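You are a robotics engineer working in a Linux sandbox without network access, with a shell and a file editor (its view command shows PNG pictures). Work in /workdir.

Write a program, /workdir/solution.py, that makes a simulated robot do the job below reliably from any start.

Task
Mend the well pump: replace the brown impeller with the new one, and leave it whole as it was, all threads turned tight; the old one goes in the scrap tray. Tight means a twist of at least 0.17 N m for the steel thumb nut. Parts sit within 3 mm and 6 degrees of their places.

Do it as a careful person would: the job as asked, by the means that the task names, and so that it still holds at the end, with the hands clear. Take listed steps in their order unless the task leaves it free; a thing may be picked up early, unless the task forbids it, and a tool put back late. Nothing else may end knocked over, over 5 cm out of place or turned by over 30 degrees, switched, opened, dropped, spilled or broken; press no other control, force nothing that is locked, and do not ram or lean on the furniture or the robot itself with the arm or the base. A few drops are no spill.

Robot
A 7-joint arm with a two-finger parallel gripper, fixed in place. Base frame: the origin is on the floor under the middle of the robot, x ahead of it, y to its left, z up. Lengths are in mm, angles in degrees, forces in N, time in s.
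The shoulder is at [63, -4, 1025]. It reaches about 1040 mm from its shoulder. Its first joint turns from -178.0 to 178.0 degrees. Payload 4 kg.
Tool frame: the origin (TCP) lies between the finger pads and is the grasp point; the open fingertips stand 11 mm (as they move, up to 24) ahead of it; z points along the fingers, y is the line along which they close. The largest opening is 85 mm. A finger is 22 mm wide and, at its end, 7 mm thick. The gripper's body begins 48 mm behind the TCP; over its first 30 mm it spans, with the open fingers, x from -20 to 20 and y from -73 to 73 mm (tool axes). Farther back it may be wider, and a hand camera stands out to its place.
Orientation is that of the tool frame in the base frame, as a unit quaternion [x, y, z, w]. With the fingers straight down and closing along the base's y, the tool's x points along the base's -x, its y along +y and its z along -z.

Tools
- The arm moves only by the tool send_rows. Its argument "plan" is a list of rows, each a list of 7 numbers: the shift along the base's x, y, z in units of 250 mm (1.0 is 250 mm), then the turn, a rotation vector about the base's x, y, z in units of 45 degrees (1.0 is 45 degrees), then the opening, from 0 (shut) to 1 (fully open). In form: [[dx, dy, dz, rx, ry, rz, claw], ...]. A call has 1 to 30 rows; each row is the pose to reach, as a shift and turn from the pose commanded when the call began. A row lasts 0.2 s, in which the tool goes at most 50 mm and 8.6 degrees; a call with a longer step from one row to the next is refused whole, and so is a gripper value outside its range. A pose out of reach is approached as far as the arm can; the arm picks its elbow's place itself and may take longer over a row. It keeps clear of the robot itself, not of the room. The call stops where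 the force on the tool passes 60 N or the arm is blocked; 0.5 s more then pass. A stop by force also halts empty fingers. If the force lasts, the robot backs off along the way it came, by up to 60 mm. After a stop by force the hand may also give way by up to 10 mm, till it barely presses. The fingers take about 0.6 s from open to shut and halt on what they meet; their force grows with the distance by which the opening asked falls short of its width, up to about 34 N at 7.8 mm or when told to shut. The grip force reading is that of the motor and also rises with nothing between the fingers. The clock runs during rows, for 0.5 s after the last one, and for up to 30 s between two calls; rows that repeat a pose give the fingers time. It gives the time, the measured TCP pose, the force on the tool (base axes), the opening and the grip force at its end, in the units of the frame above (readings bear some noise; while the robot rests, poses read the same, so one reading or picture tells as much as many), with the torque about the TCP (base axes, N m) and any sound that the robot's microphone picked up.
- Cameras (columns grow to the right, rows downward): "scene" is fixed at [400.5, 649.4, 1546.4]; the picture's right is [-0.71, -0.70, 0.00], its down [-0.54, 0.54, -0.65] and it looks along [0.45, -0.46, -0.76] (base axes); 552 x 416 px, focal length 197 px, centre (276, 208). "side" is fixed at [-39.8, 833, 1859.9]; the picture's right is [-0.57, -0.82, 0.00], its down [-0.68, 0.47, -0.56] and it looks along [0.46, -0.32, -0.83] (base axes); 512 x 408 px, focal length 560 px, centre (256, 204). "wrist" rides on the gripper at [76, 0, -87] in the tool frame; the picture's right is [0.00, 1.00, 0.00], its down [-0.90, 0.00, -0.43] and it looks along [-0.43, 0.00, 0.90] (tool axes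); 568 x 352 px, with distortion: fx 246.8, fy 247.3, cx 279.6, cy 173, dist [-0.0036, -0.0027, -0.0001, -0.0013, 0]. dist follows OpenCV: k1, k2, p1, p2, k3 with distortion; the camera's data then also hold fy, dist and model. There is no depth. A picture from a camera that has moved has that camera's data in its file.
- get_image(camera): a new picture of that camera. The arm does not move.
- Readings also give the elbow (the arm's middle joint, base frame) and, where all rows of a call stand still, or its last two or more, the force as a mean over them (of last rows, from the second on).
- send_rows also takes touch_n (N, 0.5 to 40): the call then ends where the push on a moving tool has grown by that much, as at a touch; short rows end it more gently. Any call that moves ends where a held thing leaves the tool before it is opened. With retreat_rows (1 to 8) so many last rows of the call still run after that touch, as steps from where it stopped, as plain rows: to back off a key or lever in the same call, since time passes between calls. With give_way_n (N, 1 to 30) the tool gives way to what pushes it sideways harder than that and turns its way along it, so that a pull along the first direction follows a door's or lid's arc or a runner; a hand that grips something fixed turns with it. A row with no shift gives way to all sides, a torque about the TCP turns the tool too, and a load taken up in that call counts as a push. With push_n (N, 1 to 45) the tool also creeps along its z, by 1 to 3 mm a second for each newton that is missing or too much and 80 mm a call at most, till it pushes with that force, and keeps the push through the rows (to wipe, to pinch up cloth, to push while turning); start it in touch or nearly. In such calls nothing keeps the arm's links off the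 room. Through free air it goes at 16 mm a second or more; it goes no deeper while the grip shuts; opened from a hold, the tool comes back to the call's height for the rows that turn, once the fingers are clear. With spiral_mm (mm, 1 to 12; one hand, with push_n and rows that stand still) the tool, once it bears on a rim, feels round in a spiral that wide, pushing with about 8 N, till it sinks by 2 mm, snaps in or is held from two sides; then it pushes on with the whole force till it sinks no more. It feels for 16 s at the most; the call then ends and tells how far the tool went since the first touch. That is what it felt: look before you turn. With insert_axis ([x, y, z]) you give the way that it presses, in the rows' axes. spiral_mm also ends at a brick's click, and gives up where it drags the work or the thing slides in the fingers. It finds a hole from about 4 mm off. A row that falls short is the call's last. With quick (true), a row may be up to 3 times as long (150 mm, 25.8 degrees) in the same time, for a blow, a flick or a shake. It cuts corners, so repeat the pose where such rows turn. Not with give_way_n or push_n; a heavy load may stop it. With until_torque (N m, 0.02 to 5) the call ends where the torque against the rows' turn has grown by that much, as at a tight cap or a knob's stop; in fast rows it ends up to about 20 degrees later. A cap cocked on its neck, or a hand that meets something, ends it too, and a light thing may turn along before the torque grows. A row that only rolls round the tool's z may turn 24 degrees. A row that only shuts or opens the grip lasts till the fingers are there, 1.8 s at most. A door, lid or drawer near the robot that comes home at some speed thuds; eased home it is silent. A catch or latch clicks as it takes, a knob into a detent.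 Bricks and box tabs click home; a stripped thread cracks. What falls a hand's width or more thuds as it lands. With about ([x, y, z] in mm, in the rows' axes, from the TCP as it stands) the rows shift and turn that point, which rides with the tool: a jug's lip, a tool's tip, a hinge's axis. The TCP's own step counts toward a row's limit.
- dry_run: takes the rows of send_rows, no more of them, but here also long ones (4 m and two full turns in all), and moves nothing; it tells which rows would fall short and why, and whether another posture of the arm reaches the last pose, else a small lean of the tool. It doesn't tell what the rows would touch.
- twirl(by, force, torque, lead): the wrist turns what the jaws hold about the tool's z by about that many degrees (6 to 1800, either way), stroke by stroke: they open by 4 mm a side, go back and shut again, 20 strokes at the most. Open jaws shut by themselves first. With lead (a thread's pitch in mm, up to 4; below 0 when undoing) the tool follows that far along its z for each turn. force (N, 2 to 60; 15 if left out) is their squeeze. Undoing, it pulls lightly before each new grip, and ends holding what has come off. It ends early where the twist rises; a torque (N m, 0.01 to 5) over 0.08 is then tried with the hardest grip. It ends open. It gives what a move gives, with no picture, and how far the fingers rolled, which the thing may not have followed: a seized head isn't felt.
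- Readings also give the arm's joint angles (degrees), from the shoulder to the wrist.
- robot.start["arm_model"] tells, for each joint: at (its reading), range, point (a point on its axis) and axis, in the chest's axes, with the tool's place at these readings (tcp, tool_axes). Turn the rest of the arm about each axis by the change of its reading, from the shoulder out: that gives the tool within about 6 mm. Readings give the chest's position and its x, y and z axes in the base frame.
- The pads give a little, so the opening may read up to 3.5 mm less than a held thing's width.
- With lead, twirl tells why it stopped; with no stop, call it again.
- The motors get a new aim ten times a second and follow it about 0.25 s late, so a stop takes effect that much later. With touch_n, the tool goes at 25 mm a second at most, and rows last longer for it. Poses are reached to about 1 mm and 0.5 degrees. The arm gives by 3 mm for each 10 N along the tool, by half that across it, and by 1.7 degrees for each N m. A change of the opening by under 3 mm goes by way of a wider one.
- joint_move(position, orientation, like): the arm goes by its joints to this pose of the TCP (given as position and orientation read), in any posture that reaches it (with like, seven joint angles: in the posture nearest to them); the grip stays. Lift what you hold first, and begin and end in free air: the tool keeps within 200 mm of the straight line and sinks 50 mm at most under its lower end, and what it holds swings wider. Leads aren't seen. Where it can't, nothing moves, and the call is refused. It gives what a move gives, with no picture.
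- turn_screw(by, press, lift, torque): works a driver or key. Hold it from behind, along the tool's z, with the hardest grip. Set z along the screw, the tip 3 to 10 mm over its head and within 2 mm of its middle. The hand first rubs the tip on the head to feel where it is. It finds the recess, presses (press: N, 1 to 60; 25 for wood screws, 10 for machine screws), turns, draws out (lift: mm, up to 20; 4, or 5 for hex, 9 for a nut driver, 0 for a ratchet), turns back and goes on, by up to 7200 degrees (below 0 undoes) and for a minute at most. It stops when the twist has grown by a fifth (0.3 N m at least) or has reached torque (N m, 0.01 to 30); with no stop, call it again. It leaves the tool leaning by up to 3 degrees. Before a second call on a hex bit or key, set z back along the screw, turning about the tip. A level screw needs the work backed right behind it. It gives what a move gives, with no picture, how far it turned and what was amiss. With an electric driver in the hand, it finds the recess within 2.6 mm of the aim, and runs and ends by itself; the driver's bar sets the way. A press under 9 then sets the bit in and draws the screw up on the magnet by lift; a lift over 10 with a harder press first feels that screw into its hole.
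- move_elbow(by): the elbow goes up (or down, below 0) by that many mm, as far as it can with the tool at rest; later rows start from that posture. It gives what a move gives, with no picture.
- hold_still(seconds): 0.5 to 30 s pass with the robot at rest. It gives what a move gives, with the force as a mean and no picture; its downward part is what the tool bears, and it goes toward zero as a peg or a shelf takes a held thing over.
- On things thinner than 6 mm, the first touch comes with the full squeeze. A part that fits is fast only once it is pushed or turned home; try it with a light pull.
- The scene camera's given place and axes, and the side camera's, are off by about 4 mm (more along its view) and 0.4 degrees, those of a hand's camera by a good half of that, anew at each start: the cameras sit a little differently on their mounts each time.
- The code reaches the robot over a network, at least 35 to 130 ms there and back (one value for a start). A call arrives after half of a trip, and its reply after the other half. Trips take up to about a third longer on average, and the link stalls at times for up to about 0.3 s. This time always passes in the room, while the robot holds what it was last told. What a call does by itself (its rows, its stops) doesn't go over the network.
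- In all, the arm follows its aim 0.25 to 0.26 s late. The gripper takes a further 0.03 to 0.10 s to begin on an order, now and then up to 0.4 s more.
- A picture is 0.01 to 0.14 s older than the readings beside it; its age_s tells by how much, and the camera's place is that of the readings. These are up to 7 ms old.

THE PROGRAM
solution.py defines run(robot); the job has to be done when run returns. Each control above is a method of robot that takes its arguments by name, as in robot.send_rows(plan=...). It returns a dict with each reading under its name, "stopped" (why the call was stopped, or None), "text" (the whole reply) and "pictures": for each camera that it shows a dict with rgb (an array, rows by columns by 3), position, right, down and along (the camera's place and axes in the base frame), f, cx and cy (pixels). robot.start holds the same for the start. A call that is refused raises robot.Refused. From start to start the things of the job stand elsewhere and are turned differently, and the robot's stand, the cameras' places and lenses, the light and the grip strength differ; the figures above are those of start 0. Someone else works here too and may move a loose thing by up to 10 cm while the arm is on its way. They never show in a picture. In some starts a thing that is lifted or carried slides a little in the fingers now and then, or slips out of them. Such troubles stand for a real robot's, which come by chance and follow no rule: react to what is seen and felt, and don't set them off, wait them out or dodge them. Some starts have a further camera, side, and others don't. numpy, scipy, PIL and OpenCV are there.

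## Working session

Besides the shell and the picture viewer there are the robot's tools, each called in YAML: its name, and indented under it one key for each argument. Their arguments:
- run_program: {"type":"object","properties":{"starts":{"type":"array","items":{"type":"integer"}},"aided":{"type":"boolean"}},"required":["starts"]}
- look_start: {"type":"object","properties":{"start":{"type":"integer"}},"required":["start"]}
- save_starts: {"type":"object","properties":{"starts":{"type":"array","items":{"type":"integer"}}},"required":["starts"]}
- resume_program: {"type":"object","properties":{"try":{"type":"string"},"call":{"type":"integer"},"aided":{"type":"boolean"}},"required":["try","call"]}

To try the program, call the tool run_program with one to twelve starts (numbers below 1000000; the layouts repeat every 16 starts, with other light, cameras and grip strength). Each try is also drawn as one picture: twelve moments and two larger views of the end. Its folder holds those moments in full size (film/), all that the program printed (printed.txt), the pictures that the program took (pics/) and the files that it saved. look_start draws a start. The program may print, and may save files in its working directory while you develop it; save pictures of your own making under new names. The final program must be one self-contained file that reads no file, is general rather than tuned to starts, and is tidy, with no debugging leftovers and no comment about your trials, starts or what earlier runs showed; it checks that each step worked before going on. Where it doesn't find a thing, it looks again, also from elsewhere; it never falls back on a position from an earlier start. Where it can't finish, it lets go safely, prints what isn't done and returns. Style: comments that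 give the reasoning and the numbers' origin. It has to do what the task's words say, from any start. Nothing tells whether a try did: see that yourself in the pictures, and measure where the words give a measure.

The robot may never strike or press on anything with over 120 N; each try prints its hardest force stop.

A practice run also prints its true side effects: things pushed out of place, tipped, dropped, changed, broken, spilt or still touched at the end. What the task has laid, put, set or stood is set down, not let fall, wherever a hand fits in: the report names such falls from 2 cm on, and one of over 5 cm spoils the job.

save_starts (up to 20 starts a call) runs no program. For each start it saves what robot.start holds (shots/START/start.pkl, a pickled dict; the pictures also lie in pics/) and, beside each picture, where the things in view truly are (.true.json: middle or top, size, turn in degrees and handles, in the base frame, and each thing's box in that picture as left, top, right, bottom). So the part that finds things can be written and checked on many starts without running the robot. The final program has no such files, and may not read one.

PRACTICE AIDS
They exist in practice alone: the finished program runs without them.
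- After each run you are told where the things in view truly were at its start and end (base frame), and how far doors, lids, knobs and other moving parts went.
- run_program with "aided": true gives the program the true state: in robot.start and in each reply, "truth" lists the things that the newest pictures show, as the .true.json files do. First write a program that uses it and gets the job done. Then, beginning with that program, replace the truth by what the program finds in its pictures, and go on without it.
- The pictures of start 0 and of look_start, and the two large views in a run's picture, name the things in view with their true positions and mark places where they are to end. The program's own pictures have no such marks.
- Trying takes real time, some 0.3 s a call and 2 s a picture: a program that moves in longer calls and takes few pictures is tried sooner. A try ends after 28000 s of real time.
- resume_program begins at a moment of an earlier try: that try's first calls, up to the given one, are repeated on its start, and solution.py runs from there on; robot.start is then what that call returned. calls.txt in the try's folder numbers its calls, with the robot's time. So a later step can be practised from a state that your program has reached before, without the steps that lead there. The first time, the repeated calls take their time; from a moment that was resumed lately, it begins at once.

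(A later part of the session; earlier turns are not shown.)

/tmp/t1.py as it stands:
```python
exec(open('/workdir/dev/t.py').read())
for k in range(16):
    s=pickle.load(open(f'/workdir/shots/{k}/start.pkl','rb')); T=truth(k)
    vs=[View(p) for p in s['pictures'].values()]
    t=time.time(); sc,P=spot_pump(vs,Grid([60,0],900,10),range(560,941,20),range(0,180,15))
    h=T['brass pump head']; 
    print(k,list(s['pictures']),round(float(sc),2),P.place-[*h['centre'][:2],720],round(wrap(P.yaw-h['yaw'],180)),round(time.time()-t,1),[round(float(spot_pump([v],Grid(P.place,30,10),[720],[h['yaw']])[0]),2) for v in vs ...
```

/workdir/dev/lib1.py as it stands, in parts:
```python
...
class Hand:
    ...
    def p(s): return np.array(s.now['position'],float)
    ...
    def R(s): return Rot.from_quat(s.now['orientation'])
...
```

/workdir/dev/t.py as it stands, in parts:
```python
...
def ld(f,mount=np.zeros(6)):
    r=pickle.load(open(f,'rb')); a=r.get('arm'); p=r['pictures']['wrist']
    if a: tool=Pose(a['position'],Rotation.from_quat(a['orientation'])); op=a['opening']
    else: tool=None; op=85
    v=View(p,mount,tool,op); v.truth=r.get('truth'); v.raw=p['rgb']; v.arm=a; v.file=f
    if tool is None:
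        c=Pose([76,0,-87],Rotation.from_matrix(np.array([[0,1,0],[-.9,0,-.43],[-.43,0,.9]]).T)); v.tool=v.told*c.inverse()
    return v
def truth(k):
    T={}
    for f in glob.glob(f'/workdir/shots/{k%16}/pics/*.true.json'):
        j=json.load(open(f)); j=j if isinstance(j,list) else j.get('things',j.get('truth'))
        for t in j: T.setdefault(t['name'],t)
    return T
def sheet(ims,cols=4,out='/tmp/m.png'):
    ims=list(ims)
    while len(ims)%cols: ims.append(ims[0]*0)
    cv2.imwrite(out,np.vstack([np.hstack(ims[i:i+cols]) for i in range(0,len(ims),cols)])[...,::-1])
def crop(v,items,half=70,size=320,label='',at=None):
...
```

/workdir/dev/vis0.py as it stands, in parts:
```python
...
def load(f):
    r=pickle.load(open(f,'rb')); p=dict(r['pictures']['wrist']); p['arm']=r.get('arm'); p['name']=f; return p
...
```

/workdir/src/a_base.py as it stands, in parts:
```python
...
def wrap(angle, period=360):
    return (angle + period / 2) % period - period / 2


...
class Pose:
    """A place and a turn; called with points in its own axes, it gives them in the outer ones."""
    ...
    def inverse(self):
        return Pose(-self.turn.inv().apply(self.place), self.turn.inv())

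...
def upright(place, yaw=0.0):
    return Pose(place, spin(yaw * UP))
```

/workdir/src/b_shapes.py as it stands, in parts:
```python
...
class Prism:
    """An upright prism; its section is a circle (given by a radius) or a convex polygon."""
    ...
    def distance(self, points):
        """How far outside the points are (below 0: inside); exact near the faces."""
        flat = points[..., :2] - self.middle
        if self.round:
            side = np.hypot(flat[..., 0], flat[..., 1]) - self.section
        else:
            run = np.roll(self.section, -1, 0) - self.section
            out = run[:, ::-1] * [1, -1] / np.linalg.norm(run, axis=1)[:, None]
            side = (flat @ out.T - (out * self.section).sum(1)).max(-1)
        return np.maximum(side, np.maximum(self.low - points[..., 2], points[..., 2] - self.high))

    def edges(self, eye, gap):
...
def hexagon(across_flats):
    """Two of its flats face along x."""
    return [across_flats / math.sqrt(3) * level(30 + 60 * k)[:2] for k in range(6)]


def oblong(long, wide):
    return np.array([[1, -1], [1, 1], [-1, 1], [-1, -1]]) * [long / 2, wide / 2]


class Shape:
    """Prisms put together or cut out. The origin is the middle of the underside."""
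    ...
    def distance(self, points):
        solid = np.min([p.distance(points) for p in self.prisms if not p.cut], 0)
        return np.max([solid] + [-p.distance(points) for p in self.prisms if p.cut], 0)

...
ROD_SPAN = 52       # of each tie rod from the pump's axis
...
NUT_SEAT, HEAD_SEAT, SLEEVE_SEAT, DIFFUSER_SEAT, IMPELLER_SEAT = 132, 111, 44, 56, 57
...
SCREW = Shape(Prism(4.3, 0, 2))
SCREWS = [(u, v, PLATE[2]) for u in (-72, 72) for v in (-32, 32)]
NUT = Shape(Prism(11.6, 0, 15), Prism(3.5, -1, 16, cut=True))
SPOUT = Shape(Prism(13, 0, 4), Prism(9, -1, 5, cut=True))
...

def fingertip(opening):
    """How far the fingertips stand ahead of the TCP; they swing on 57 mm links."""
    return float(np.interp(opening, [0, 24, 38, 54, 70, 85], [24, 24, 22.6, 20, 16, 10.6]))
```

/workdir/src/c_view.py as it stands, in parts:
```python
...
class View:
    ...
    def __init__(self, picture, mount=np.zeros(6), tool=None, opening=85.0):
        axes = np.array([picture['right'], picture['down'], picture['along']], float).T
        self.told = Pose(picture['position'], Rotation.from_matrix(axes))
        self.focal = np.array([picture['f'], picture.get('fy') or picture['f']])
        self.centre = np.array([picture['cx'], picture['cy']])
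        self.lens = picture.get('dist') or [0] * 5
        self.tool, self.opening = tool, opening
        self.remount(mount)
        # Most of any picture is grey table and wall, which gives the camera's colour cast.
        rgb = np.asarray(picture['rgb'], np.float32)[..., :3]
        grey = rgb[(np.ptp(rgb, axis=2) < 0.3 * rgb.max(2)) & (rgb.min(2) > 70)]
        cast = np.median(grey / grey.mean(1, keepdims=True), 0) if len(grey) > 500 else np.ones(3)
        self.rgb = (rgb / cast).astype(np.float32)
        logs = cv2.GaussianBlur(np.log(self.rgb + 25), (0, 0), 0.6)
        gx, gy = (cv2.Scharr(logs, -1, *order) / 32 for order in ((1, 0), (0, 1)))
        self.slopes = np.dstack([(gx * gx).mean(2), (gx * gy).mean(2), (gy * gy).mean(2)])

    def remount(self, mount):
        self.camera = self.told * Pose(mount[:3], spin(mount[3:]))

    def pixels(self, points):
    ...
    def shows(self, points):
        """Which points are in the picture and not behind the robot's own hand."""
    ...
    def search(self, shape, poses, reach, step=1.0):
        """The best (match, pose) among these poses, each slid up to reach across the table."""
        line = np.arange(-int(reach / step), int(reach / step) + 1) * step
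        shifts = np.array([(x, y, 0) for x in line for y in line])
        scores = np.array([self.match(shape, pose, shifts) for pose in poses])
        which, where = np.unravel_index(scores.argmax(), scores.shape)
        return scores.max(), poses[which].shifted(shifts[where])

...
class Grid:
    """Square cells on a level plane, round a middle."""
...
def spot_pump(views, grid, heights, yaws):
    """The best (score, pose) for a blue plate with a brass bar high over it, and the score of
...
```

```bash
cd /workdir && sed -i "s/self.lens = picture.get('dist') or \[0\] \* 5/self.lens = picture.get('dist', np.zeros(5))/; s/picture.get('fy') or picture\['f'\]/picture.get('fy', picture['f'])/" src/c_view.py && python /tmp/t1.py; python - <<'EOF'
import pickle
for k in range(16):
    s=pickle.load(open(f'/workdir/shots/{k}/start.pkl','rb'))
    print(k,{n:(p['rgb'].shape[:2],round(p['f']),p.get('model'),None if 'dist' not in p else [round(float(x),2) for x in p['dist']]) for n,p in s['pictures'].items() if n=='wrist' or 'dist' in p})
EOF
```

```text
0 ['scene', 'wrist', 'side'] 0.48 [-8.  7.  0.] 0 4.2 [0.14, 0.19, 0.18] [374.7, 266.3, 1129.7]
1 ['scene', 'wrist', 'side'] 0.44 [-3. -8.  0.] 0 3.8 [0.04, 0.26, 0.23] [147.5, 345.9, 1129.7]
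2 ['scene', 'wrist', 'side'] 0.49 [ 3. -2.  0.] 0 3.8 [0.07, 0.19, 0.21] [187.4, 419.7, 1068.2]
3 ['scene', 'wrist', 'side'] 0.46 [-1.  2.  0.] 0 3.7 [0.05, 0.14, 0.18] [311.7, 338.0, 1102.4]
4 ['scene', 'wrist', 'side'] 0.48 [-2.  2.  0.] 0 4.1 [0.05, 0.2, 0.23] [264.1, 267.8, 1159.9]
5 ['scene', 'wrist', 'side'] 0.35 [-7. -4.  0.] 0 4.3 [0.03, 0.23, 0.21] [266.5, 359.7, 1116.7]
6 ['scene', 'wrist', 'side'] 0.39 [ 13.  -4. -20.] 0 3.7 [0.02, 0.17, 0.22] [-2.6, 376.2, 1160.5]
7 ['scene', 'wrist', 'side'] 0.41 [-3. -4.  0.] 0 4.6 [0.01, 0.17, 0.2] [414.4, -143.0, 1132.1]
8 ['scene', 'wrist', 'side'] 0.48 [-7. -3.  0.] 0 3.8 [0.09, 0.25, 0.22] [409.8, 299.4, 1081.5]
9 ['scene', 'wrist', 'side'] 0.42 [-7. -4.  0.] 0 4.6 [0.04, 0.24, 0.17] [90.0, 450.6, 1065.1]
10 ['scene', 'wrist', 'side'] 0.41 [-2.  2.  0.] 0 5.1 [0.0, 0.19, 0.17] [374.7, 266.4, 1109.8]
11 ['scene', 'wrist', 'side'] 0.52 [-7. -4.  0.] 0 4.4 [0.11, 0.26, 0.2] [422.8, 97.4, 1152.3]
12 ['scene', 'wrist', 'side'] 0.38 [-5. 10.  0.] 0 3.8 [0.48, 0.0, 0.56] [334.1, -303.8, 1074.9]
13 ['scene', 'wrist', 'side'] 0.33 [ 0. -5.  0.] 0 3.8 [0.34, 0.05, 0.56] [271.6, 260.4, 1161.1]
14 ['scene', 'wrist', 'side'] 0.5 [-2. -8.  0.] 0 3.9 [0.08, 0.25, 0.2] [173.2, 333.8, 1148.8]
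15 ['scene', 'wrist', 'side'] 0.57 [2. 0. 0.] 0 3.8 [0.17, 0.18, 0.17] [457.9, 38.7, 1105.8]
0 {'wrist': ((352, 568), 247, 'radial', [-0.0, -0.0, -0.0, -0.0, 0.0])}
1 {'wrist': ((352, 568), 247, 'radial', [-0.0, -0.0, -0.0, -0.0, 0.0])}
2 {'wrist': ((352, 568), 247, 'radial', [-0.0, -0.0, -0.0, -0.0, 0.0])}
3 {'wrist': ((352, 568), 247, 'radial', [-0.0, -0.0, -0.0, -0.0, 0.0])}
4 {'wrist': ((352, 568), 247, 'radial', [-0.0, -0.0, -0.0, -0.0, 0.0])}
5 {'wrist': ((352, 568), 247, 'radial', [-0.0, -0.0, -0.0, -0.0, 0.0])}
6 {'wrist': ((352, 568), 247, 'radial', [-0.0, -0.0, -0.0, -0.0, 0.0])}
7 {'wrist': ((352, 568), 247, 'radial', [-0.0, -0.0, -0.0, -0.0, 0.0])}
8 {'wrist': ((352, 568), 247, 'radial', [-0.0, -0.0, -0.0, -0.0, 0.0])}
9 {'wrist': ((352, 568), 247, 'radial', [-0.0, -0.0, -0.0, -0.0, 0.0])}
10 {'wrist': ((352, 568), 247, 'radial', [-0.0, -0.0, -0.0, -0.0, 0.0])}
11 {'wrist': ((352, 568), 247, 'radial', [-0.0, -0.0, -0.0, -0.0, 0.0])}
12 {'wrist': ((352, 568), 247, 'radial', [-0.0, -0.0, -0.0, -0.0, 0.0])}
13 {'wrist': ((352, 568), 247, 'radial', [-0.0, -0.0, -0.0, -0.0, 0.0])}
14 {'wrist': ((352, 568), 247, 'radial', [-0.0, -0.0, -0.0, -0.0, 0.0])}
15 {'wrist': ((352, 568), 247, 'radial', [-0.0, -0.0, -0.0, -0.0, 0.0])}
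```

```bash
cd /workdir && cat > /tmp/t2.py <<'EOF'
exec(open('/workdir/dev/t.py').read())
ims=[]
for k in [0,1,2,3,4,7,8,11,12,13,14,15]:
    T=truth(k); h=T['brass pump head']
    ov=[ld(f) for f in sorted(glob.glob(f'runs/006_start{k}/*over.pkl'))]
    cal=[ld(f) for f in sorted(glob.glob(f'runs/006_start{k}/*cal.pkl'))]
    t=time.time()
    sc,P=spot_pump(ov,Grid(np.array(h['centre'])+[7,-9,0],200,4),range(680,761,5),np.arange(-15,16,3)+h['yaw']+1)
    print(k,round(float(sc),2),P.place-[*h['centre'][:2],720],round(wrap(P.yaw-h['yaw'],180)),round(time.time()-t,1),[v.tool.place for v in ov],h['centre'][:2])
    if k in (0,1,4,7,12,13): ims+= [v.raw[::-1,::-1] for v in ov]
sheet(ims,3)
EOF
python /tmp/t2.py
```

```text
0 0.34 [ 11.  11. -35.] 1 1.6 [array([ 549. ,  232.7, 1068. ]), array([ 317.3,  474.1, 1068.6])] [548.0, 463.0]
1 0.35 [ 11.  11. -35.] -2 1.6 [array([ 528.9,  267.4, 1069.5]), array([ 283.3,  489.4, 1066.6])] [513.0, 498.0]
2 0.18 [  3.   7. -40.] 1 2.1 [array([ 460.1,  235.5, 1070.3]), array([ 243.9,  424.9, 1070.1])] [407.0, 392.0]
3 0.2 [  3.   7. -30.] -5 1.6 [array([ 440.5,  276.1, 1070.1]), array([ 205.9,  446.1, 1070.1])] [371.0, 428.0]
4 0.13 [  7.   7. -20.] 1 1.6 [array([ 504.9,  257.7, 1072. ]), array([ 266.1,  471.6, 1068. ])] [442.0, 428.0]
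7 0.08 [  3.  -1. -35.] 1 1.6 [array([ 515.9, -234.3, 1069. ]), array([ 291.3, -458. , 1070.6])] [463.0, -406.0]
8 0.24 [  7.   7. -30.] 1 1.7 [array([ 528.2,  266.7, 1068.2]), array([ 281.4,  495.5, 1070.2])] [477.0, 463.0]
11 0.35 [ 11.  11. -30.] -5 1.5 [array([ 507.5,  303.8, 1068. ]), array([ 244. ,  506.1, 1070.2])] [477.0, 534.0]
12 0.16 [  7.   3. -10.] 4 1.7 [array([ 548.3,  102.5, 1072. ]), array([ 514.9, -203.9, 1070.4])] [615.0, -60.0]
13 0.28 [ 11.  11. -40.] 7 1.6 [array([ 538.5,  251.7, 1069.7]), array([ 296.4,  484.9, 1066.2])] [510.0, 465.0]
14 0.14 [  7.  11. -40.] 1 1.6 [array([ 504.3,  257.3, 1069. ]), array([ 266.4,  471.2, 1069.7])] [442.0, 428.0]
15 0.22 [ 11.   3. -40.] 4 1.6 [array([ 521.2,   17.8, 1070.6]), array([ 422.3,  286.2, 1071. ])] [548.0, 180.0]
```

View /tmp/m.png

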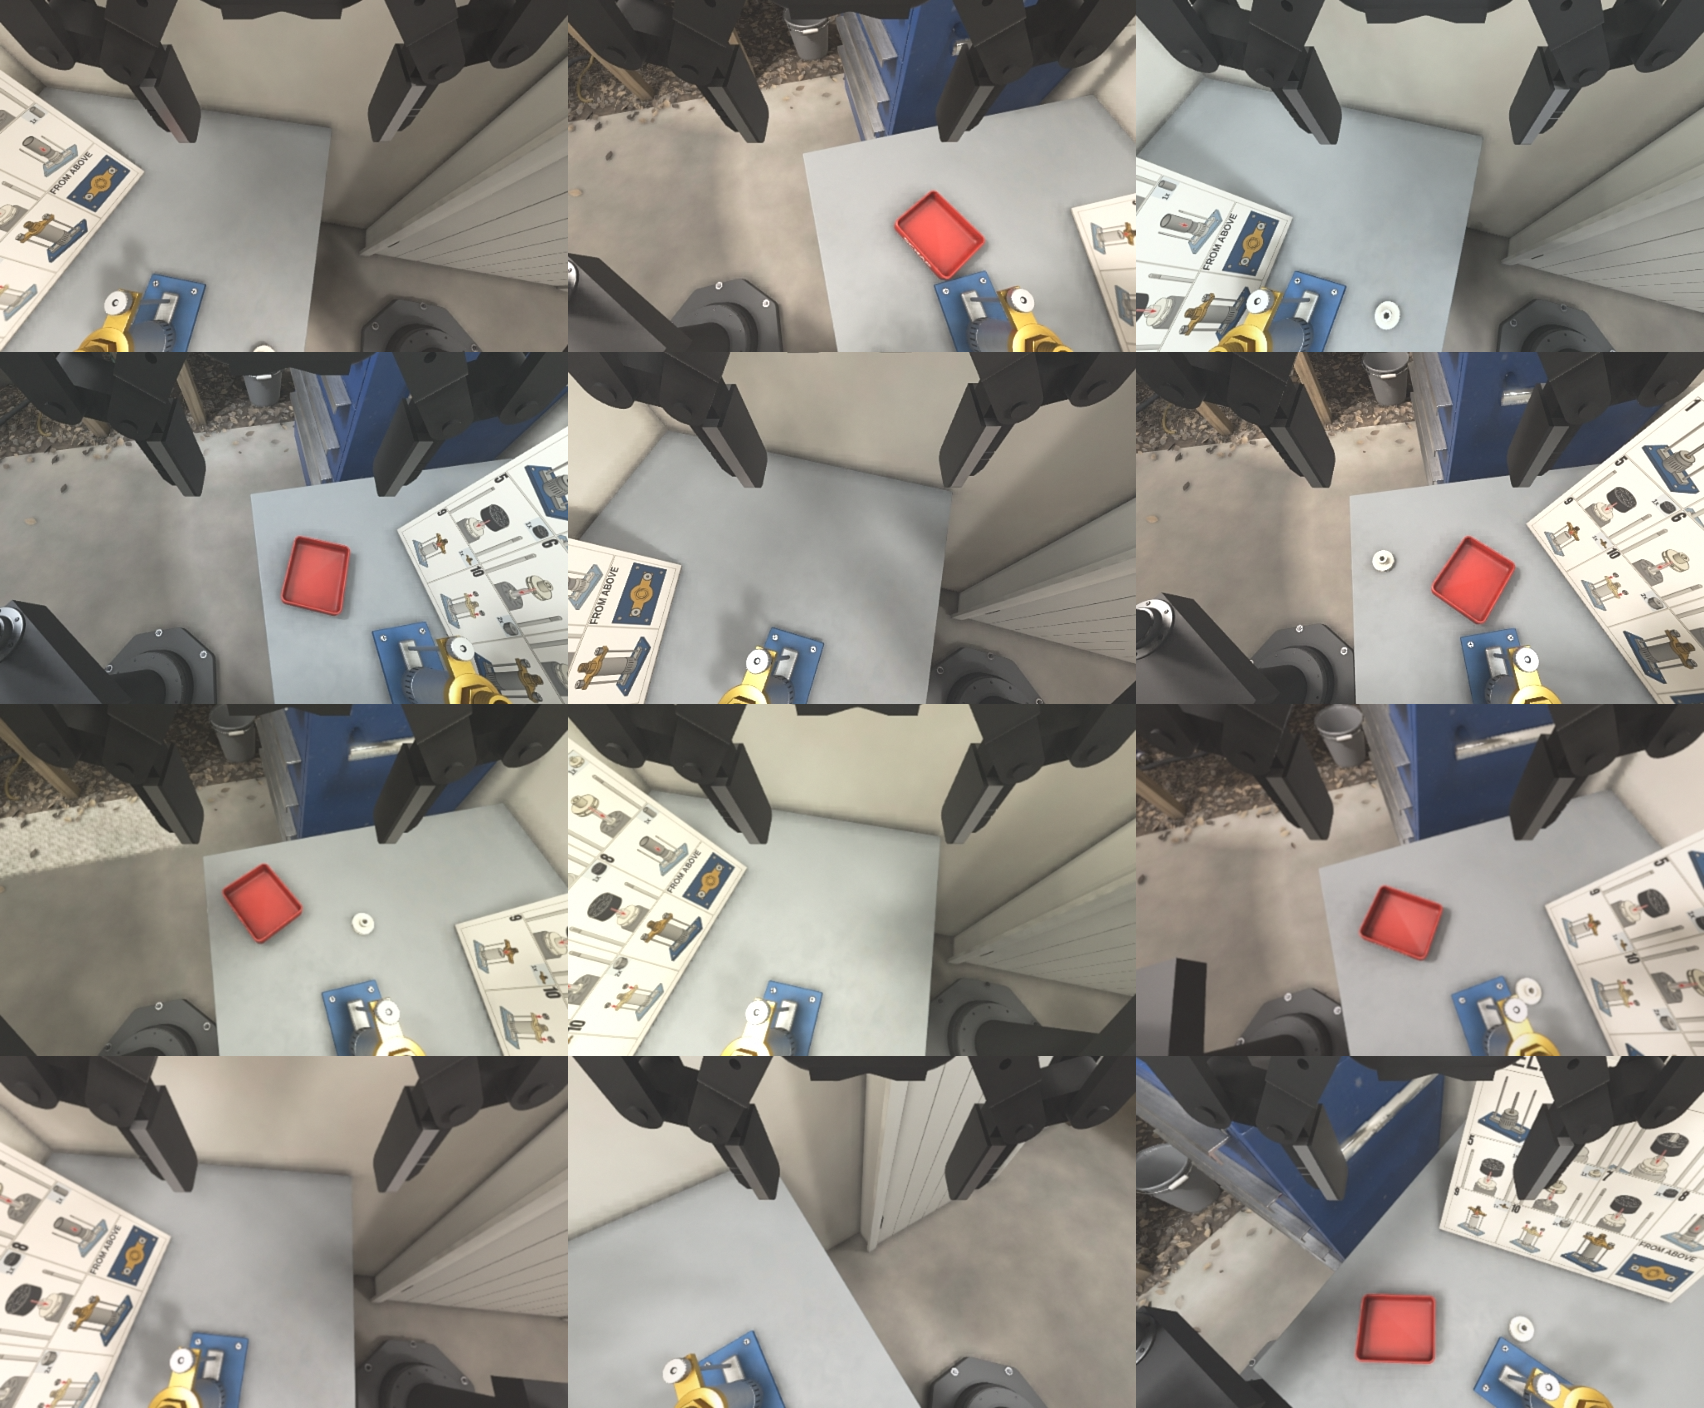

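```bash
cd /workdir && cat > src/d_survey.py <<'EOF'
def calibrate(views, pump):
    """Find the hand camera's mounting error and the pump's pose together, from the round marks
    that several views share. Gives (mount, pose, the marks' miss in pixels)."""
    screws = [(SCREW, np.array(place, float)) for place in SCREWS]
    tops = [(NUT, np.array([u, 0.0, NUT_SEAT])) for u in (-ROD_SPAN, ROD_SPAN)]
    tops.append((SPOUT, np.array([0.0, 0.0, HEAD_SEAT + HEAD.height - SPOUT.height])))
    state = np.r_[np.zeros(6), pump.place, pump.yaw]
    spread = np.array([2.5] * 3 + [0.3] * 3)  # how far such a camera is said to be off

    def apply(state):
        for view in views:
            view.remount(state[:6])
        return upright(state[6:9], state[9])

    def misses(state):
        pose = apply(state)
        return np.ravel([view.pixels(pose(mark)) - pixel for view, mark, pixel in sightings])

    # The screws stand alone on the blue, so they can be told from far off; the rest follows.
    for marks, reach in ((screws, 12), (screws + tops, 4), (screws + tops, 1)):
        pump, sightings = apply(state), []
        for view in views:
            for shape, place in marks:
                if not view.shows(pump(place)):
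                    continue
                score, pose = view.search(shape, [pump * Pose(place)], reach, 0.7)
                if score > 0.45:
                    top = shape.height * UP
                    pose = view.fit(shape, pose, [1, 1, 0, 0, 0, 0])
                    sightings.append((view, place + top, view.pixels(pose(top))))
        if len(sightings) < 6:
            return np.zeros(6), pump, math.inf
        for scale in (3, 1, 0.3):
            state = least_squares(lambda s: np.r_[misses(s), 0.3 * s[:6] / spread], state,
                                  loss='cauchy', f_scale=scale).x
    miss = np.linalg.norm(misses(state).reshape(-1, 2), axis=1)
    calibrate.dbg = sightings, misses(state).reshape(-1, 2)
    # Of the marks in all views, a dozen must agree.
    return state[:6], apply(state), np.sort(miss)[11] if len(miss) > 11 else math.inf


EOF
cat > /tmp/t3.py <<'EOF'
exec(open('/workdir/dev/t.py').read())
ims=[]; C={}; res={}
for k in [0,1,2,3,4,7,8,11,12,13,14,15]:
    T=truth(k); h=T['brass pump head']
    cal=[ld(f) for f in sorted(glob.glob(f'runs/006_start{k}/*cal.pkl'))]
    t=time.time()
    m,P,miss=calibrate(cal,upright(np.array([*h['centre'][:2],720])+[3,-4,6],h['yaw']+2))
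    S,M=calibrate.dbg
    print(k,len(cal),m,P.place-[*h['centre'][:2],720],round(wrap(P.yaw-h['yaw'],180),2),round(miss,2),len(S),np.percentile(np.hypot(*M.T),[50,75,90,100]),round(time.time()-t,1))
    C[k]=(m,P.place,P.yaw)
    for (v,mark,px),e in zip(S,M): res.setdefault(mark[2],[]).append(e)
    if k in (0,4,12):
        for v in cal[:2]:
            ims.append(crop(v,[(SCREW,P*Pose(s)) for s in SCREWS]+[(NUT,P*Pose([u,0,132])) for u in (-52,52)]+[(HEAD,P*Pose([0,0,111]))],half=140,size=560,at=P([0,0,90]),label=str(k)))
for z,e in res.items(): print(z,len(e),np.median(e,0),np.median(np.abs(e),0))
sheet(ims,3); pickle.dump(C,open('/tmp/cal006.pkl','wb'))
EOF
python /tmp/t3.py
```

```text
0 4 [-1.6  -1.24 -0.48 -0.43 -0.08 -0.03] [-0.09  0.   -0.47] 0.41 0.71 19 [0.39 1.08 1.6  2.62] 3.2
1 4 [ 0.16 -0.09 -0.34 -0.23  0.16  0.05] [-0.42  0.74 -0.89] -0.18 0.52 19 [0.39 1.31 1.75 2.42] 3.5
2 4 [-1.68 -0.26 -0.17 -0.38 -0.06 -0.  ] [-0.62  0.74 -1.85] 0.11 0.4 20 [0.39 1.02 1.6  2.01] 3.2
3 4 [ 1.06 -2.43 -0.58 -0.3   0.05  0.01] [ 0.44 -0.34  1.13] 0.05 0.67 21 [0.61 0.92 1.62 1.79] 3.7
4 4 [-1.36 -2.18 -0.37 -0.2   0.04  0.01] [ 0.12 -0.64  2.43] 0.08 0.54 19 [0.37 1.06 1.44 2.27] 3.2
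7 4 [ 0.85 -1.41 -0.52 -0.44 -0.08 -0.07] [-0.15 -0.4   0.57] 0.19 0.66 20 [0.44 0.91 1.52 2.77] 3.7
8 4 [-0.14 -2.58 -0.56 -0.39 -0.2  -0.08] [ 0.82 -0.15 -3.05] 0.05 0.59 20 [0.34 1.3  1.45 2.06] 3.4
11 4 [ 0.5  -2.34 -0.86 -0.34  0.25  0.08] [-0.28  0.06  1.44] -0.06 0.65 21 [0.64 0.71 0.99 1.84] 3.4
12 4 [-1.5   0.21  0.18 -0.24 -0.07 -0.03] [0.01 0.   5.73] 0.02 0.84 19 [0.52 1.54 2.01 2.48] 4.1
13 3 [ 2.84  0.12  0.12 -0.06  0.13  0.03] [-0.47 -0.31 -2.45] -0.19 1.43 14 [0.45 1.2  1.53 1.64] 3.0
14 4 [-0.98 -2.83 -0.53 -0.36 -0.07 -0.02] [-0.09 -0.02 -3.14] -0.15 0.4 20 [0.33 0.69 1.13 2.18] 4.7
15 4 [ 0.07 -2.97 -0.7  -0.11 -0.14 -0.05] [ 0.53  0.38 -1.  ] 0.31 1.03 19 [0.88 1.25 1.65 2.13] 3.8
12.0 96 [-0.   -0.02] [0.12 0.11]
147.0 90 [0.02 0.74] [0.24 0.8 ]
166.0 45 [-0.   -0.18] [0.47 0.19]
```

View /tmp/m.png

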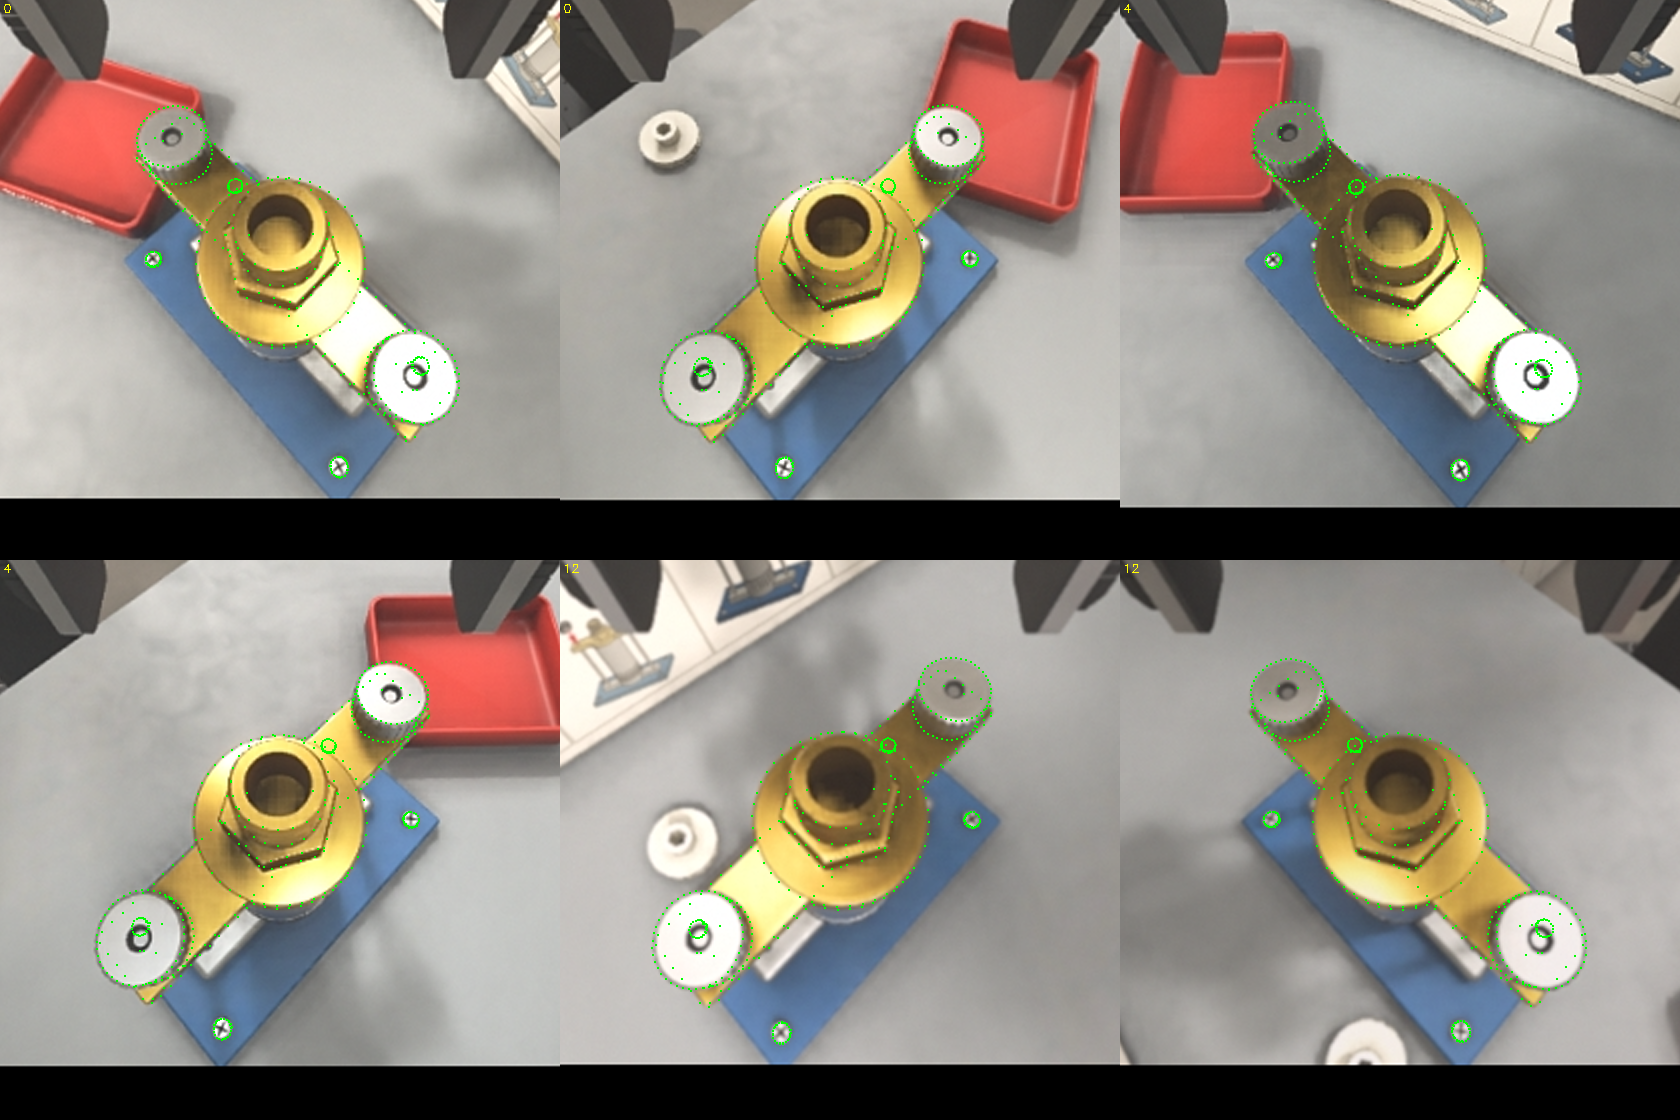

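```bash
cd /workdir && cat > /tmp/t4.py <<'EOF'
exec(open('/workdir/dev/t.py').read())
C0=np.array([-1.75,.47,-1.88,-.24,-.15,.40]); P=upright([547.91,463.04,720],-45.02)
ims=[]
def add(f,shape,pose,half,reach=3):
    v=ld(f'runs/{f}.pkl',C0)
    s,p=v.search(shape,[pose],reach,.7 if reach<10 else 2); p=v.fit(shape,p,[1,1,0,0,0,3])
    ims.append(crop(v,[],half,420,f,at=p([0,0,shape.height/2]))); ims.append(crop(v,[(shape,p)],half,420,f'{s:.2f} {P.inverse()(p.place)}'))
add('003_start0/n0',NUT,P*Pose([52,0,132]),45)
add('005_start0/g2',NUT,P*Pose([130,-150,0]),30,30)
add('004_start0/b0',HEAD,P*Pose([0,0,111]),130)
add('005_start0/f2',DIFFUSER,P*Pose([0,0,92]),60)
add('005_start0/h2',IMPELLER,P*Pose([0,0,93]),55)
add('002_start0/imp1',IMPELLER,upright([*truth(0)['white impeller']['centre'][:2],720]) if 'white impeller' in truth(0) else None,50)
sheet(ims,4)
EOF
python - <<'EOF'
exec(open('/workdir/dev/t.py').read())
print({k:(v.get('centre'),v.get('size'),v['yaw']) for k,v in truth(0).items()})
EOF
sed -n '/^def run/,$p' runs/004_start0/solution.py | head -40;  sed -n '/^def run/,$p' runs/003_start0/solution.py | head -30; grep -n "def park" -A12 runs/004_start0/solution.py;grep -n "def views" -A8 runs/004_start0/solution.py
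```

```text
{'impeller': ([438.0, 350.0, 729.0], [38.0, 38.0, 18.0], -15.0), 'steel sleeve': ([548.0, 463.0, 803.0], [54.0, 54.0, 78.0], -45.0), 'brass pump head': ([548.0, 463.0, 859.0], [128.0, 56.0, 55.0], -45.0), 'steel thumb nut': ([511.0, 500.0, 860.0], [24.0, 24.0, 15.0], -45.0), 'scrap tray': (None, [108.0, 88.0], -20.0)}
def run(robot):
    a=Arm(robot)
    off(a); a.pic('a0'); a.rel(dz=25,step=10); a.pic('a1'); a.go([*a.cp[:2],930])
    park(a,140,-150,746,24,'a2')
    a.go(W(-52,0,930),down(-45),claw=40/85,hold=2); a.go(W(-52,0,879),step=10,hold=2)
    off(a); a.pic('b0'); a.rel(dz=25,step=10); a.pic('b1'); a.go([*a.cp[:2],930])
    park(a,190,-150,746,24,'b2')
    a.go(W(0,0,930),down(45),claw=1,hold=2); a.pic('c0')
    a.go(W(0,0,930),down(-45),claw=60/85,hold=2)
    a.go(W(0,0,875),step=10,hold=2); a.go(claw=0,hold=2); a.pic('c1')
    a.rel(dz=50,step=5,hold=2); a.pic('c2')
    a.go(W(280,-80,935),down(-45)); a.pic('c3','side')
    a.go(W(280,-80,785)); a.rel(dz=-35,step=2,touch_n=6,tag='touch'); a.go(claw=60/85,hold=2); a.rel(dz=60); a.pic('c4')
    a.go([*a.cp[:2],930])
    a.go(W(0,0,930),down(45),claw=1,hold=2); a.pic('d0')
    a.go(W(0,0,880),down(45),claw=1,hold=2); a.pic('d1')
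    a.go(W(0,0,930)); a.go(W(0,0,930),down(-45),hold=2); a.go(W(0,0,845),step=10,hold=2); a.go(claw=0,hold=2); a.pic('d2')
    a.rel(dz=100,step=5,hold=2); a.pic('d3'); a.pic('d4','side')
def run(robot):
    a=Arm(robot)
    a.go([480,250,1000],down(-45))
    a.call('hold_still',seconds=1)
    a.go([480,250,770])
    a.call('hold_still',seconds=1)
    for d in (0.3,0.3,0.3,-0.3,-0.3,-0.3,1,-1): a.rel(dx=d)
    for w in (85,54,38,24,0):
        a.go([480,250,755],claw=w/85,hold=2)
        a.rel(dz=-30,step=2,touch_n=4,tag='touch')
        a.go(hold=2,tag='still')
    a.go([480,250,920],claw=40/85)
    a.go([585,426,920],down(-45),hold=2)
    r=a.pic('n0'); print(r.keys())
    a.go([585,426,879],step=10,hold=2)
    a.pic('n1',truth=False)
    a.go(claw=20/85,hold=3)
    a.pic('n2',truth=False)
    a.call('twirl',by=-360,lead=-1.0,force=20)
    a.pic('n3')
    a.call('twirl',by=-1800,lead=-1.0,force=20)
    a.pic('n4')
57:def park(a,u,v,z,w,name):
58-    a.go(W(u,v,a.cp[2]),down(45)); a.go(W(u,v,z+12)); a.rel(dz=-25,step=2,touch_n=3,tag='touch'); a.go(claw=(w+16)/85,hold=2); a.rel(dz=40); a.pic(name)
59-    a.go([*a.cp[:2],930])
60-def run(robot):
61-    a=Arm(robot)
62-    off(a); a.pic('a0'); a.rel(dz=25,step=10); a.pic('a1'); a.go([*a.cp[:2],930])
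63-    park(a,140,-150,746,24,'a2')
64-    a.go(W(-52,0,930),down(-45),claw=40/85,hold=2); a.go(W(-52,0,879),step=10,hold=2)
65-    off(a); a.pic('b0'); a.rel(dz=25,step=10); a.pic('b1'); a.go([*a.cp[:2],930])
66-    park(a,190,-150,746,24,'b2')
67-    a.go(W(0,0,930),down(45),claw=1,hold=2); a.pic('c0')
68-    a.go(W(0,0,930),down(-45),claw=60/85,hold=2)
69-    a.go(W(0,0,875),step=10,hold=2); a.go(claw=0,hold=2); a.pic('c1')
```

```bash
cd /workdir && sed -i "s#add('005_start0/g2',NUT,P\*Pose(\[130,-150,0\]),30,30)#add('004_start0/b1',NUT,P*Pose([-52,0,166]),60,2)#; s#add('004_start0/b0',HEAD#add('004_start0/c0',HEAD#; s#upright(\[\*truth(0)\['white impeller'\].*None,50)#upright([438,350,720],-15),45)#" /tmp/t4.py && python /tmp/t4.py; python -c "
import json;print(open('/workdir/shots/0/pics/000_wrist.true.json').read()[:1200].replace('\n','').replace('  ',''))"
```

```text
{"time_s": 0.0, "things": [{"name": "impeller", "centre": [438.0, 350.0, 729.0], "size": [38.0, 38.0, 18.0], "yaw": -15.0, "tilt": 0, "foot_top_z": [720.0, 738.0], "box": [312, 120, 331, 139]}, {"name": "steel sleeve", "centre": [548.0, 463.0, 803.0], "size": [54.0, 54.0, 78.0], "yaw": -45.0, "tilt": 0, "foot_top_z": [764.0, 842.0], "box": [363, 175, 399, 209]}, {"name": "brass pump head", "centre": [548.0, 463.0, 859.0], "size": [128.0, 56.0, 55.0], "yaw": -45.0, "tilt": 0, "foot_top_z": [831.0, 886.0], "box": [358, 180, 425, 230]}, {"name": "steel thumb nut", "centre": [511.0, 500.0, 860.0], "size": [24.0, 24.0, 15.0], "yaw": -45.0, "tilt": 0, "foot_top_z": [852.0, 867.0], "box": [412, 187, 429, 202]}, {"name": "steel thumb nut", "centre": [585.0, 426.0, 860.0], "size": [24.0, 24.0, 15.0], "yaw": -45.0, "tilt": 0, "foot_top_z": [852.0, 867.0], "box": [363, 223, 369, 235]}, {"name": "scrap tray",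 "top": [427.0, 569.0, 724.0], "size": [108.0, 88.0], "yaw": -20.0}]}
```

View /tmp/m.png

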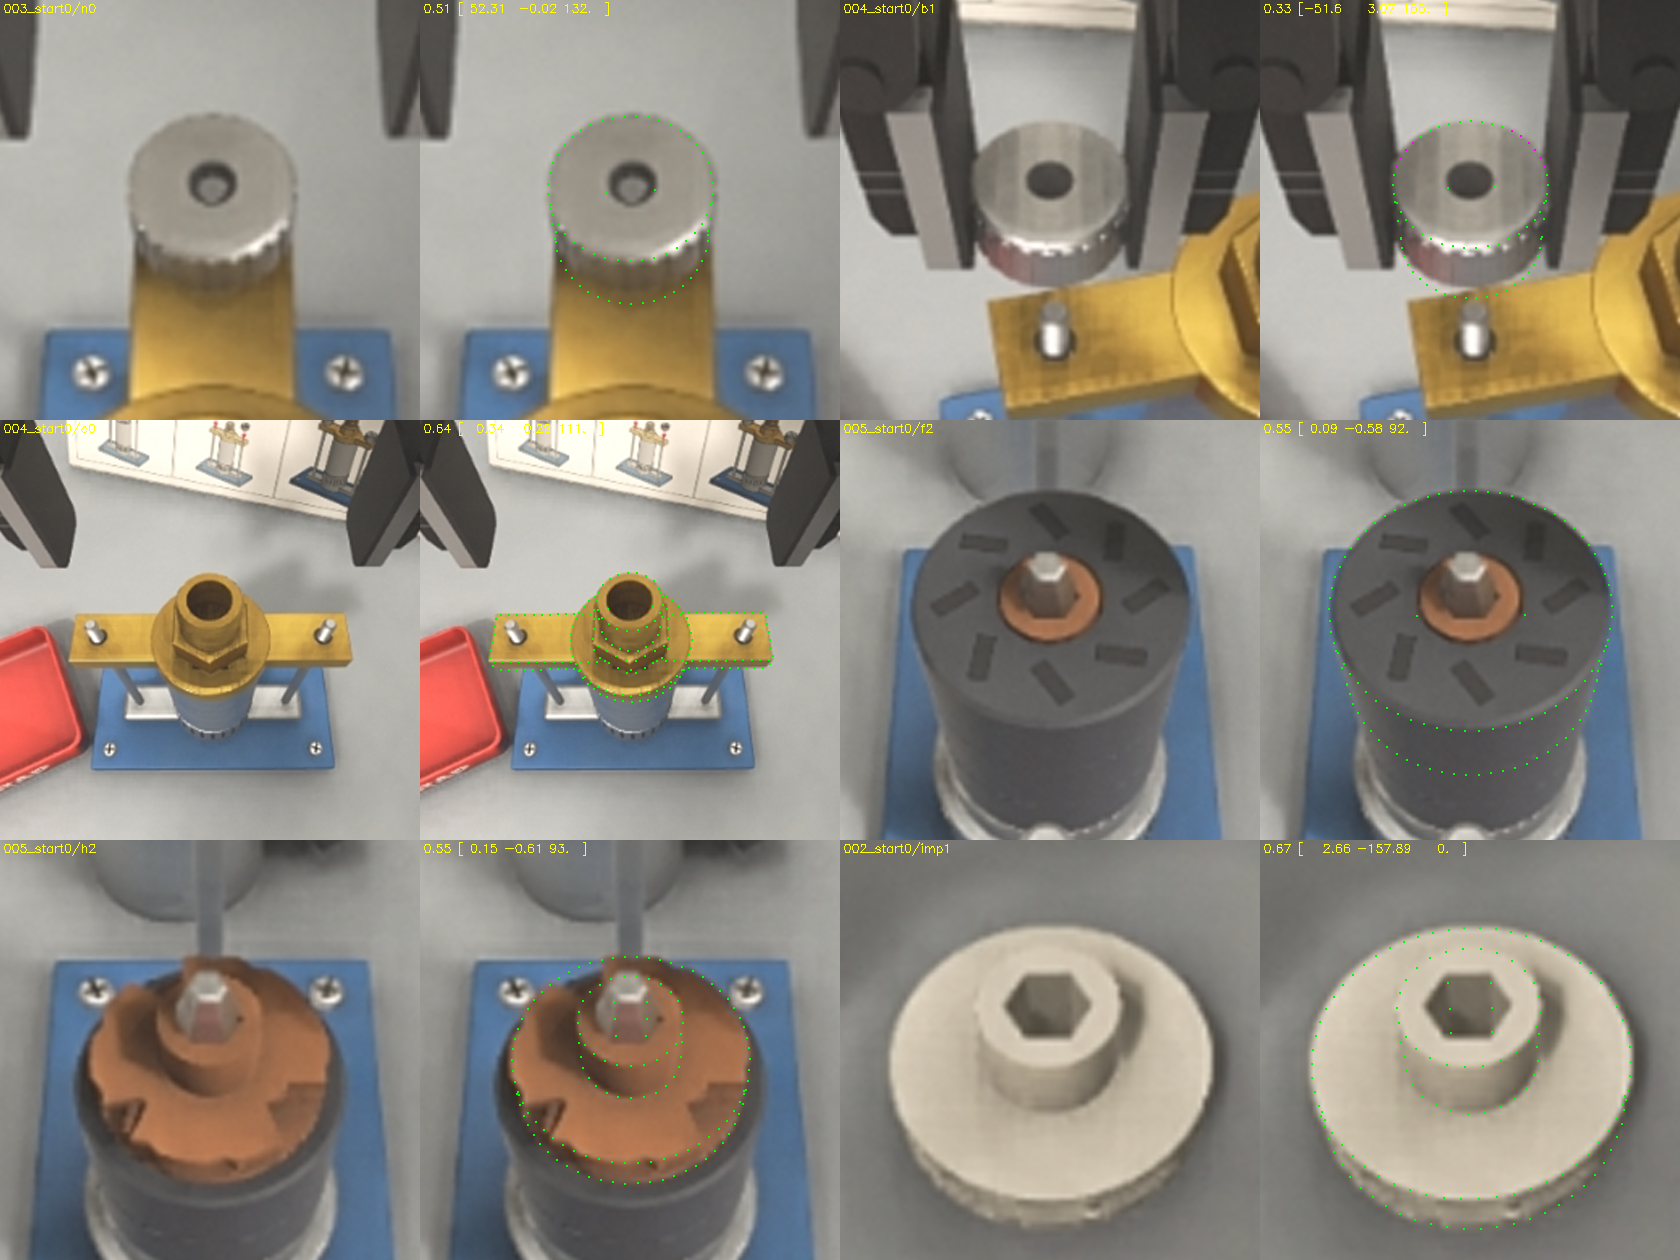

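```bash
cd /workdir && python - <<'EOF'
import re
s=open('src/b_shapes.py').read()
s=s.replace("""        return np.maximum(side, np.maximum(self.low - points[..., 2], points[..., 2] - self.high))
""","""        ends = np.maximum(self.low - points[..., 2], points[..., 2] - self.high)
        return np.maximum(side, ends - 0.7 * self.cut)  # a cut breaks through the face it ends on
""")
a=s.index('NUT = Shape'); b=s.index('def fingertip')
s=s[:a]+'''NUT = Shape(Prism(7, 0, 4), Prism(11.5, 4, 15), Prism(3.5, 0, 15, cut=True))
SPOUT = Shape(Prism(13, 0, 1), Prism(9, 0, 1, cut=True))
HEAD = Shape(Prism(24, 0, 11), Prism(28, 11, 21), Prism(oblong(128, 24), 13, 21),
             Prism(hexagon(32), 21, 35), Prism(13, 35, 55), Prism(9, 0, 55, cut=True),
             *(Prism(4, 13, 21, u, cut=True) for u in (-ROD_SPAN, ROD_SPAN)))
SLEEVE = Shape(Prism(27, 0, 78), Prism(24.3, 0, 78, cut=True))
DIFFUSER = Shape(Prism(23, 0, 18), Prism(8.6, 0, 18, cut=True), Prism(21, 0, 15, cut=True))
IMPELLER = Shape(Prism(19, 0, 8), Prism(8, 8, 18), Prism(hexagon(8.6), 0, 18, cut=True))


'''+s[b:]
open('src/b_shapes.py','w').write(s)
s=open('src/d_survey.py').read()
s=s.replace("""                if not view.shows(pump(place)):
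                    continue
""","""                eye = pump.inverse()(view.camera.place)
                sight = np.linspace(place + shape.height * UP, eye, 60) - HEAD_SEAT * UP
                behind = shape is SCREW and min(HEAD.distance(sight).min(), SLEEVE.distance(sight + 67 * UP).min()) < 6
                if behind or not view.shows(pump(place)):
                    continue
""")
open('src/d_survey.py','w').write(s)
EOF
cat > /tmp/t5.py <<'EOF'
exec(open('/workdir/dev/t.py').read())
D=[]
for k in [0,1,2,3,4,7,8,11,12,13,14,15]:
    T=truth(k); h=T['brass pump head']
    cal=[ld(f) for f in sorted(glob.glob(f'runs/006_start{k}/*cal.pkl'))]
    m,P,miss=calibrate(cal,upright(np.array([*h['centre'][:2],720])+[3,-4,6],h['yaw']+2))
    S,M=calibrate.dbg
    print(k,len(cal),m,P.place-[*h['centre'][:2],720],round(wrap(P.yaw-h['yaw'],180),2),round(miss,2),len(S),np.percentile(np.hypot(*M.T),[50,75,90,100]))
    D.append((cal,S,m,P))
def f(x,show=False):
    out=[];R={}
    for i,(cal,S,m,P) in enumerate(D):
        s=x[6+9*i:15+9*i]; pose=upright([s[6],s[7],720],s[8])
        for v in cal: v.remount(s[:6])
        for v,mark,px in S:
            q=mark.copy()
            if mark[2]==12: q+=[np.sign(q[0])*x[0],np.sign(q[1])*x[1],x[2]]
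            elif mark[2]==147: q+=[np.sign(q[0])*x[3],0,x[4]]
            else: q[2]+=x[5]
            e=v.pixels(pose(q))-px; out+=list(e); R.setdefault(mark[2],[]).append(e)
        out+=list(.25*s[:6]/np.array([2.5]*3+[.3]*3))
    if show:
        for z,e in R.items(): print(z,len(e),np.median(e,0),np.median(np.abs(e),0))
    return np.array(out+list(x[:6]*.05))
x0=np.r_[np.zeros(6),np.concatenate([np.r_[m,P.place[:2],P.yaw] for _,_,m,P in D])]
r=least_squares(f,x0,loss='cauchy',f_scale=.4,max_nfev=15); print(r.x[:6]); f(r.x,True); print(r.x[6:].reshape(-1,9))
EOF
python /tmp/t5.py
```

```text
0 4 [-1.57 -1.02 -0.44 -0.4  -0.08 -0.03] [-0.14  0.01 -1.37] 0.4 0.48 20 [0.45 0.54 0.78 1.44]
1 4 [ 0.33  0.27  0.02 -0.14  0.13  0.03] [-0.29  0.77 -2.2 ] -0.18 0.47 20 [0.37 0.68 1.17 1.74]
2 4 [-1.78  0.32 -0.24 -0.29 -0.05  0.01] [-0.48  0.61 -2.37] 0.12 0.35 20 [0.32 0.52 0.66 1.41]
3 4 [ 0.68 -2.17 -0.62 -0.24  0.11  0.04] [ 0.39 -0.36  1.36] -0.08 0.38 20 [0.35 0.49 0.86 1.55]
4 4 [-1.86 -1.68 -0.5  -0.13  0.13  0.05] [ 0.14 -0.67  2.17] 0.13 0.37 20 [0.36 0.54 0.6  1.62]
7 4 [ 0.65 -0.98 -0.69 -0.39 -0.06 -0.06] [-0.01 -0.54  0.48] 0.22 0.4 20 [0.39 0.58 1.13 2.01]
8 4 [-0.51 -2.18 -0.62 -0.33 -0.13 -0.06] [ 0.8  -0.07 -3.49] 0.02 0.44 20 [0.38 0.55 0.87 1.06]
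11 4 [ 0.45 -1.57 -1.04 -0.21  0.25  0.08] [0.   0.07 1.94] 0.06 0.31 20 [0.26 0.58 0.72 0.95]
12 4 [-0.91  0.13  0.09 -0.28 -0.19 -0.07] [ 0.12 -0.06  4.62] 0.07 0.36 20 [0.33 0.48 0.61 0.66]
13 3 [ 3.14 -1.33 -0.42 -0.34  0.04  0.  ] [-0.31 -0.04 -3.57] -0.01 0.47 15 [0.31 0.46 0.52 0.55]
14 4 [-1.15 -2.43 -0.43 -0.29 -0.04 -0.02] [-0.03  0.06 -3.42] -0.14 0.32 20 [0.3  0.45 0.66 1.39]
15 4 [ 0.32 -3.03 -0.81 -0.14 -0.19 -0.07] [ 0.47  0.37 -1.77] 0.32 0.33 20 [0.3  0.46 0.59 1.16]
[-0.1  -0.1   0.93 -0.57  0.34  1.22]
12.0 94 [ 0.01 -0.03] [0.1 0.1]
147.0 94 [-0.02  0.03] [0.12 0.15]
166.0 47 [ 0.02 -0.02] [0.11 0.14]
[[  -1.56    0.18   -0.69   -0.22   -0.08   -0.03  547.85  463.05  -44.55]
 [   0.38    1.71   -0.87    0.02    0.13    0.01  512.74  498.76  -45.09]
 [  -1.7     1.85   -1.32   -0.12   -0.07    0.01  406.55  392.62  -44.86]
 [   0.67   -2.07    1.78   -0.01    0.13    0.04  371.4   427.69  -45.11]
 [  -1.79   -2.06    2.53    0.06    0.12    0.04  442.15  427.33  -44.86]
 [   0.55   -0.61    0.81   -0.2    -0.04   -0.08  462.98 -406.48 -134.75]
 [  -0.5    -0.01   -3.01   -0.15   -0.13   -0.08  477.78  462.92  -44.95]
 [   0.4    -1.81    1.92   -0.01    0.25    0.11  476.95  534.05  -45.01]
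 [  -0.89   -1.25    5.29   -0.07   -0.19   -0.09  615.16  -60.06  -89.93]
 [   3.09    0.78   -2.41   -0.14    0.05    0.    509.72  464.96    0.02]
 [  -1.11   -0.33   -2.49   -0.09   -0.04   -0.01  441.98  428.09  -45.12]
 [   0.27   -1.68   -1.47    0.04   -0.18   -0.07  548.45  180.35  -44.68]]
```

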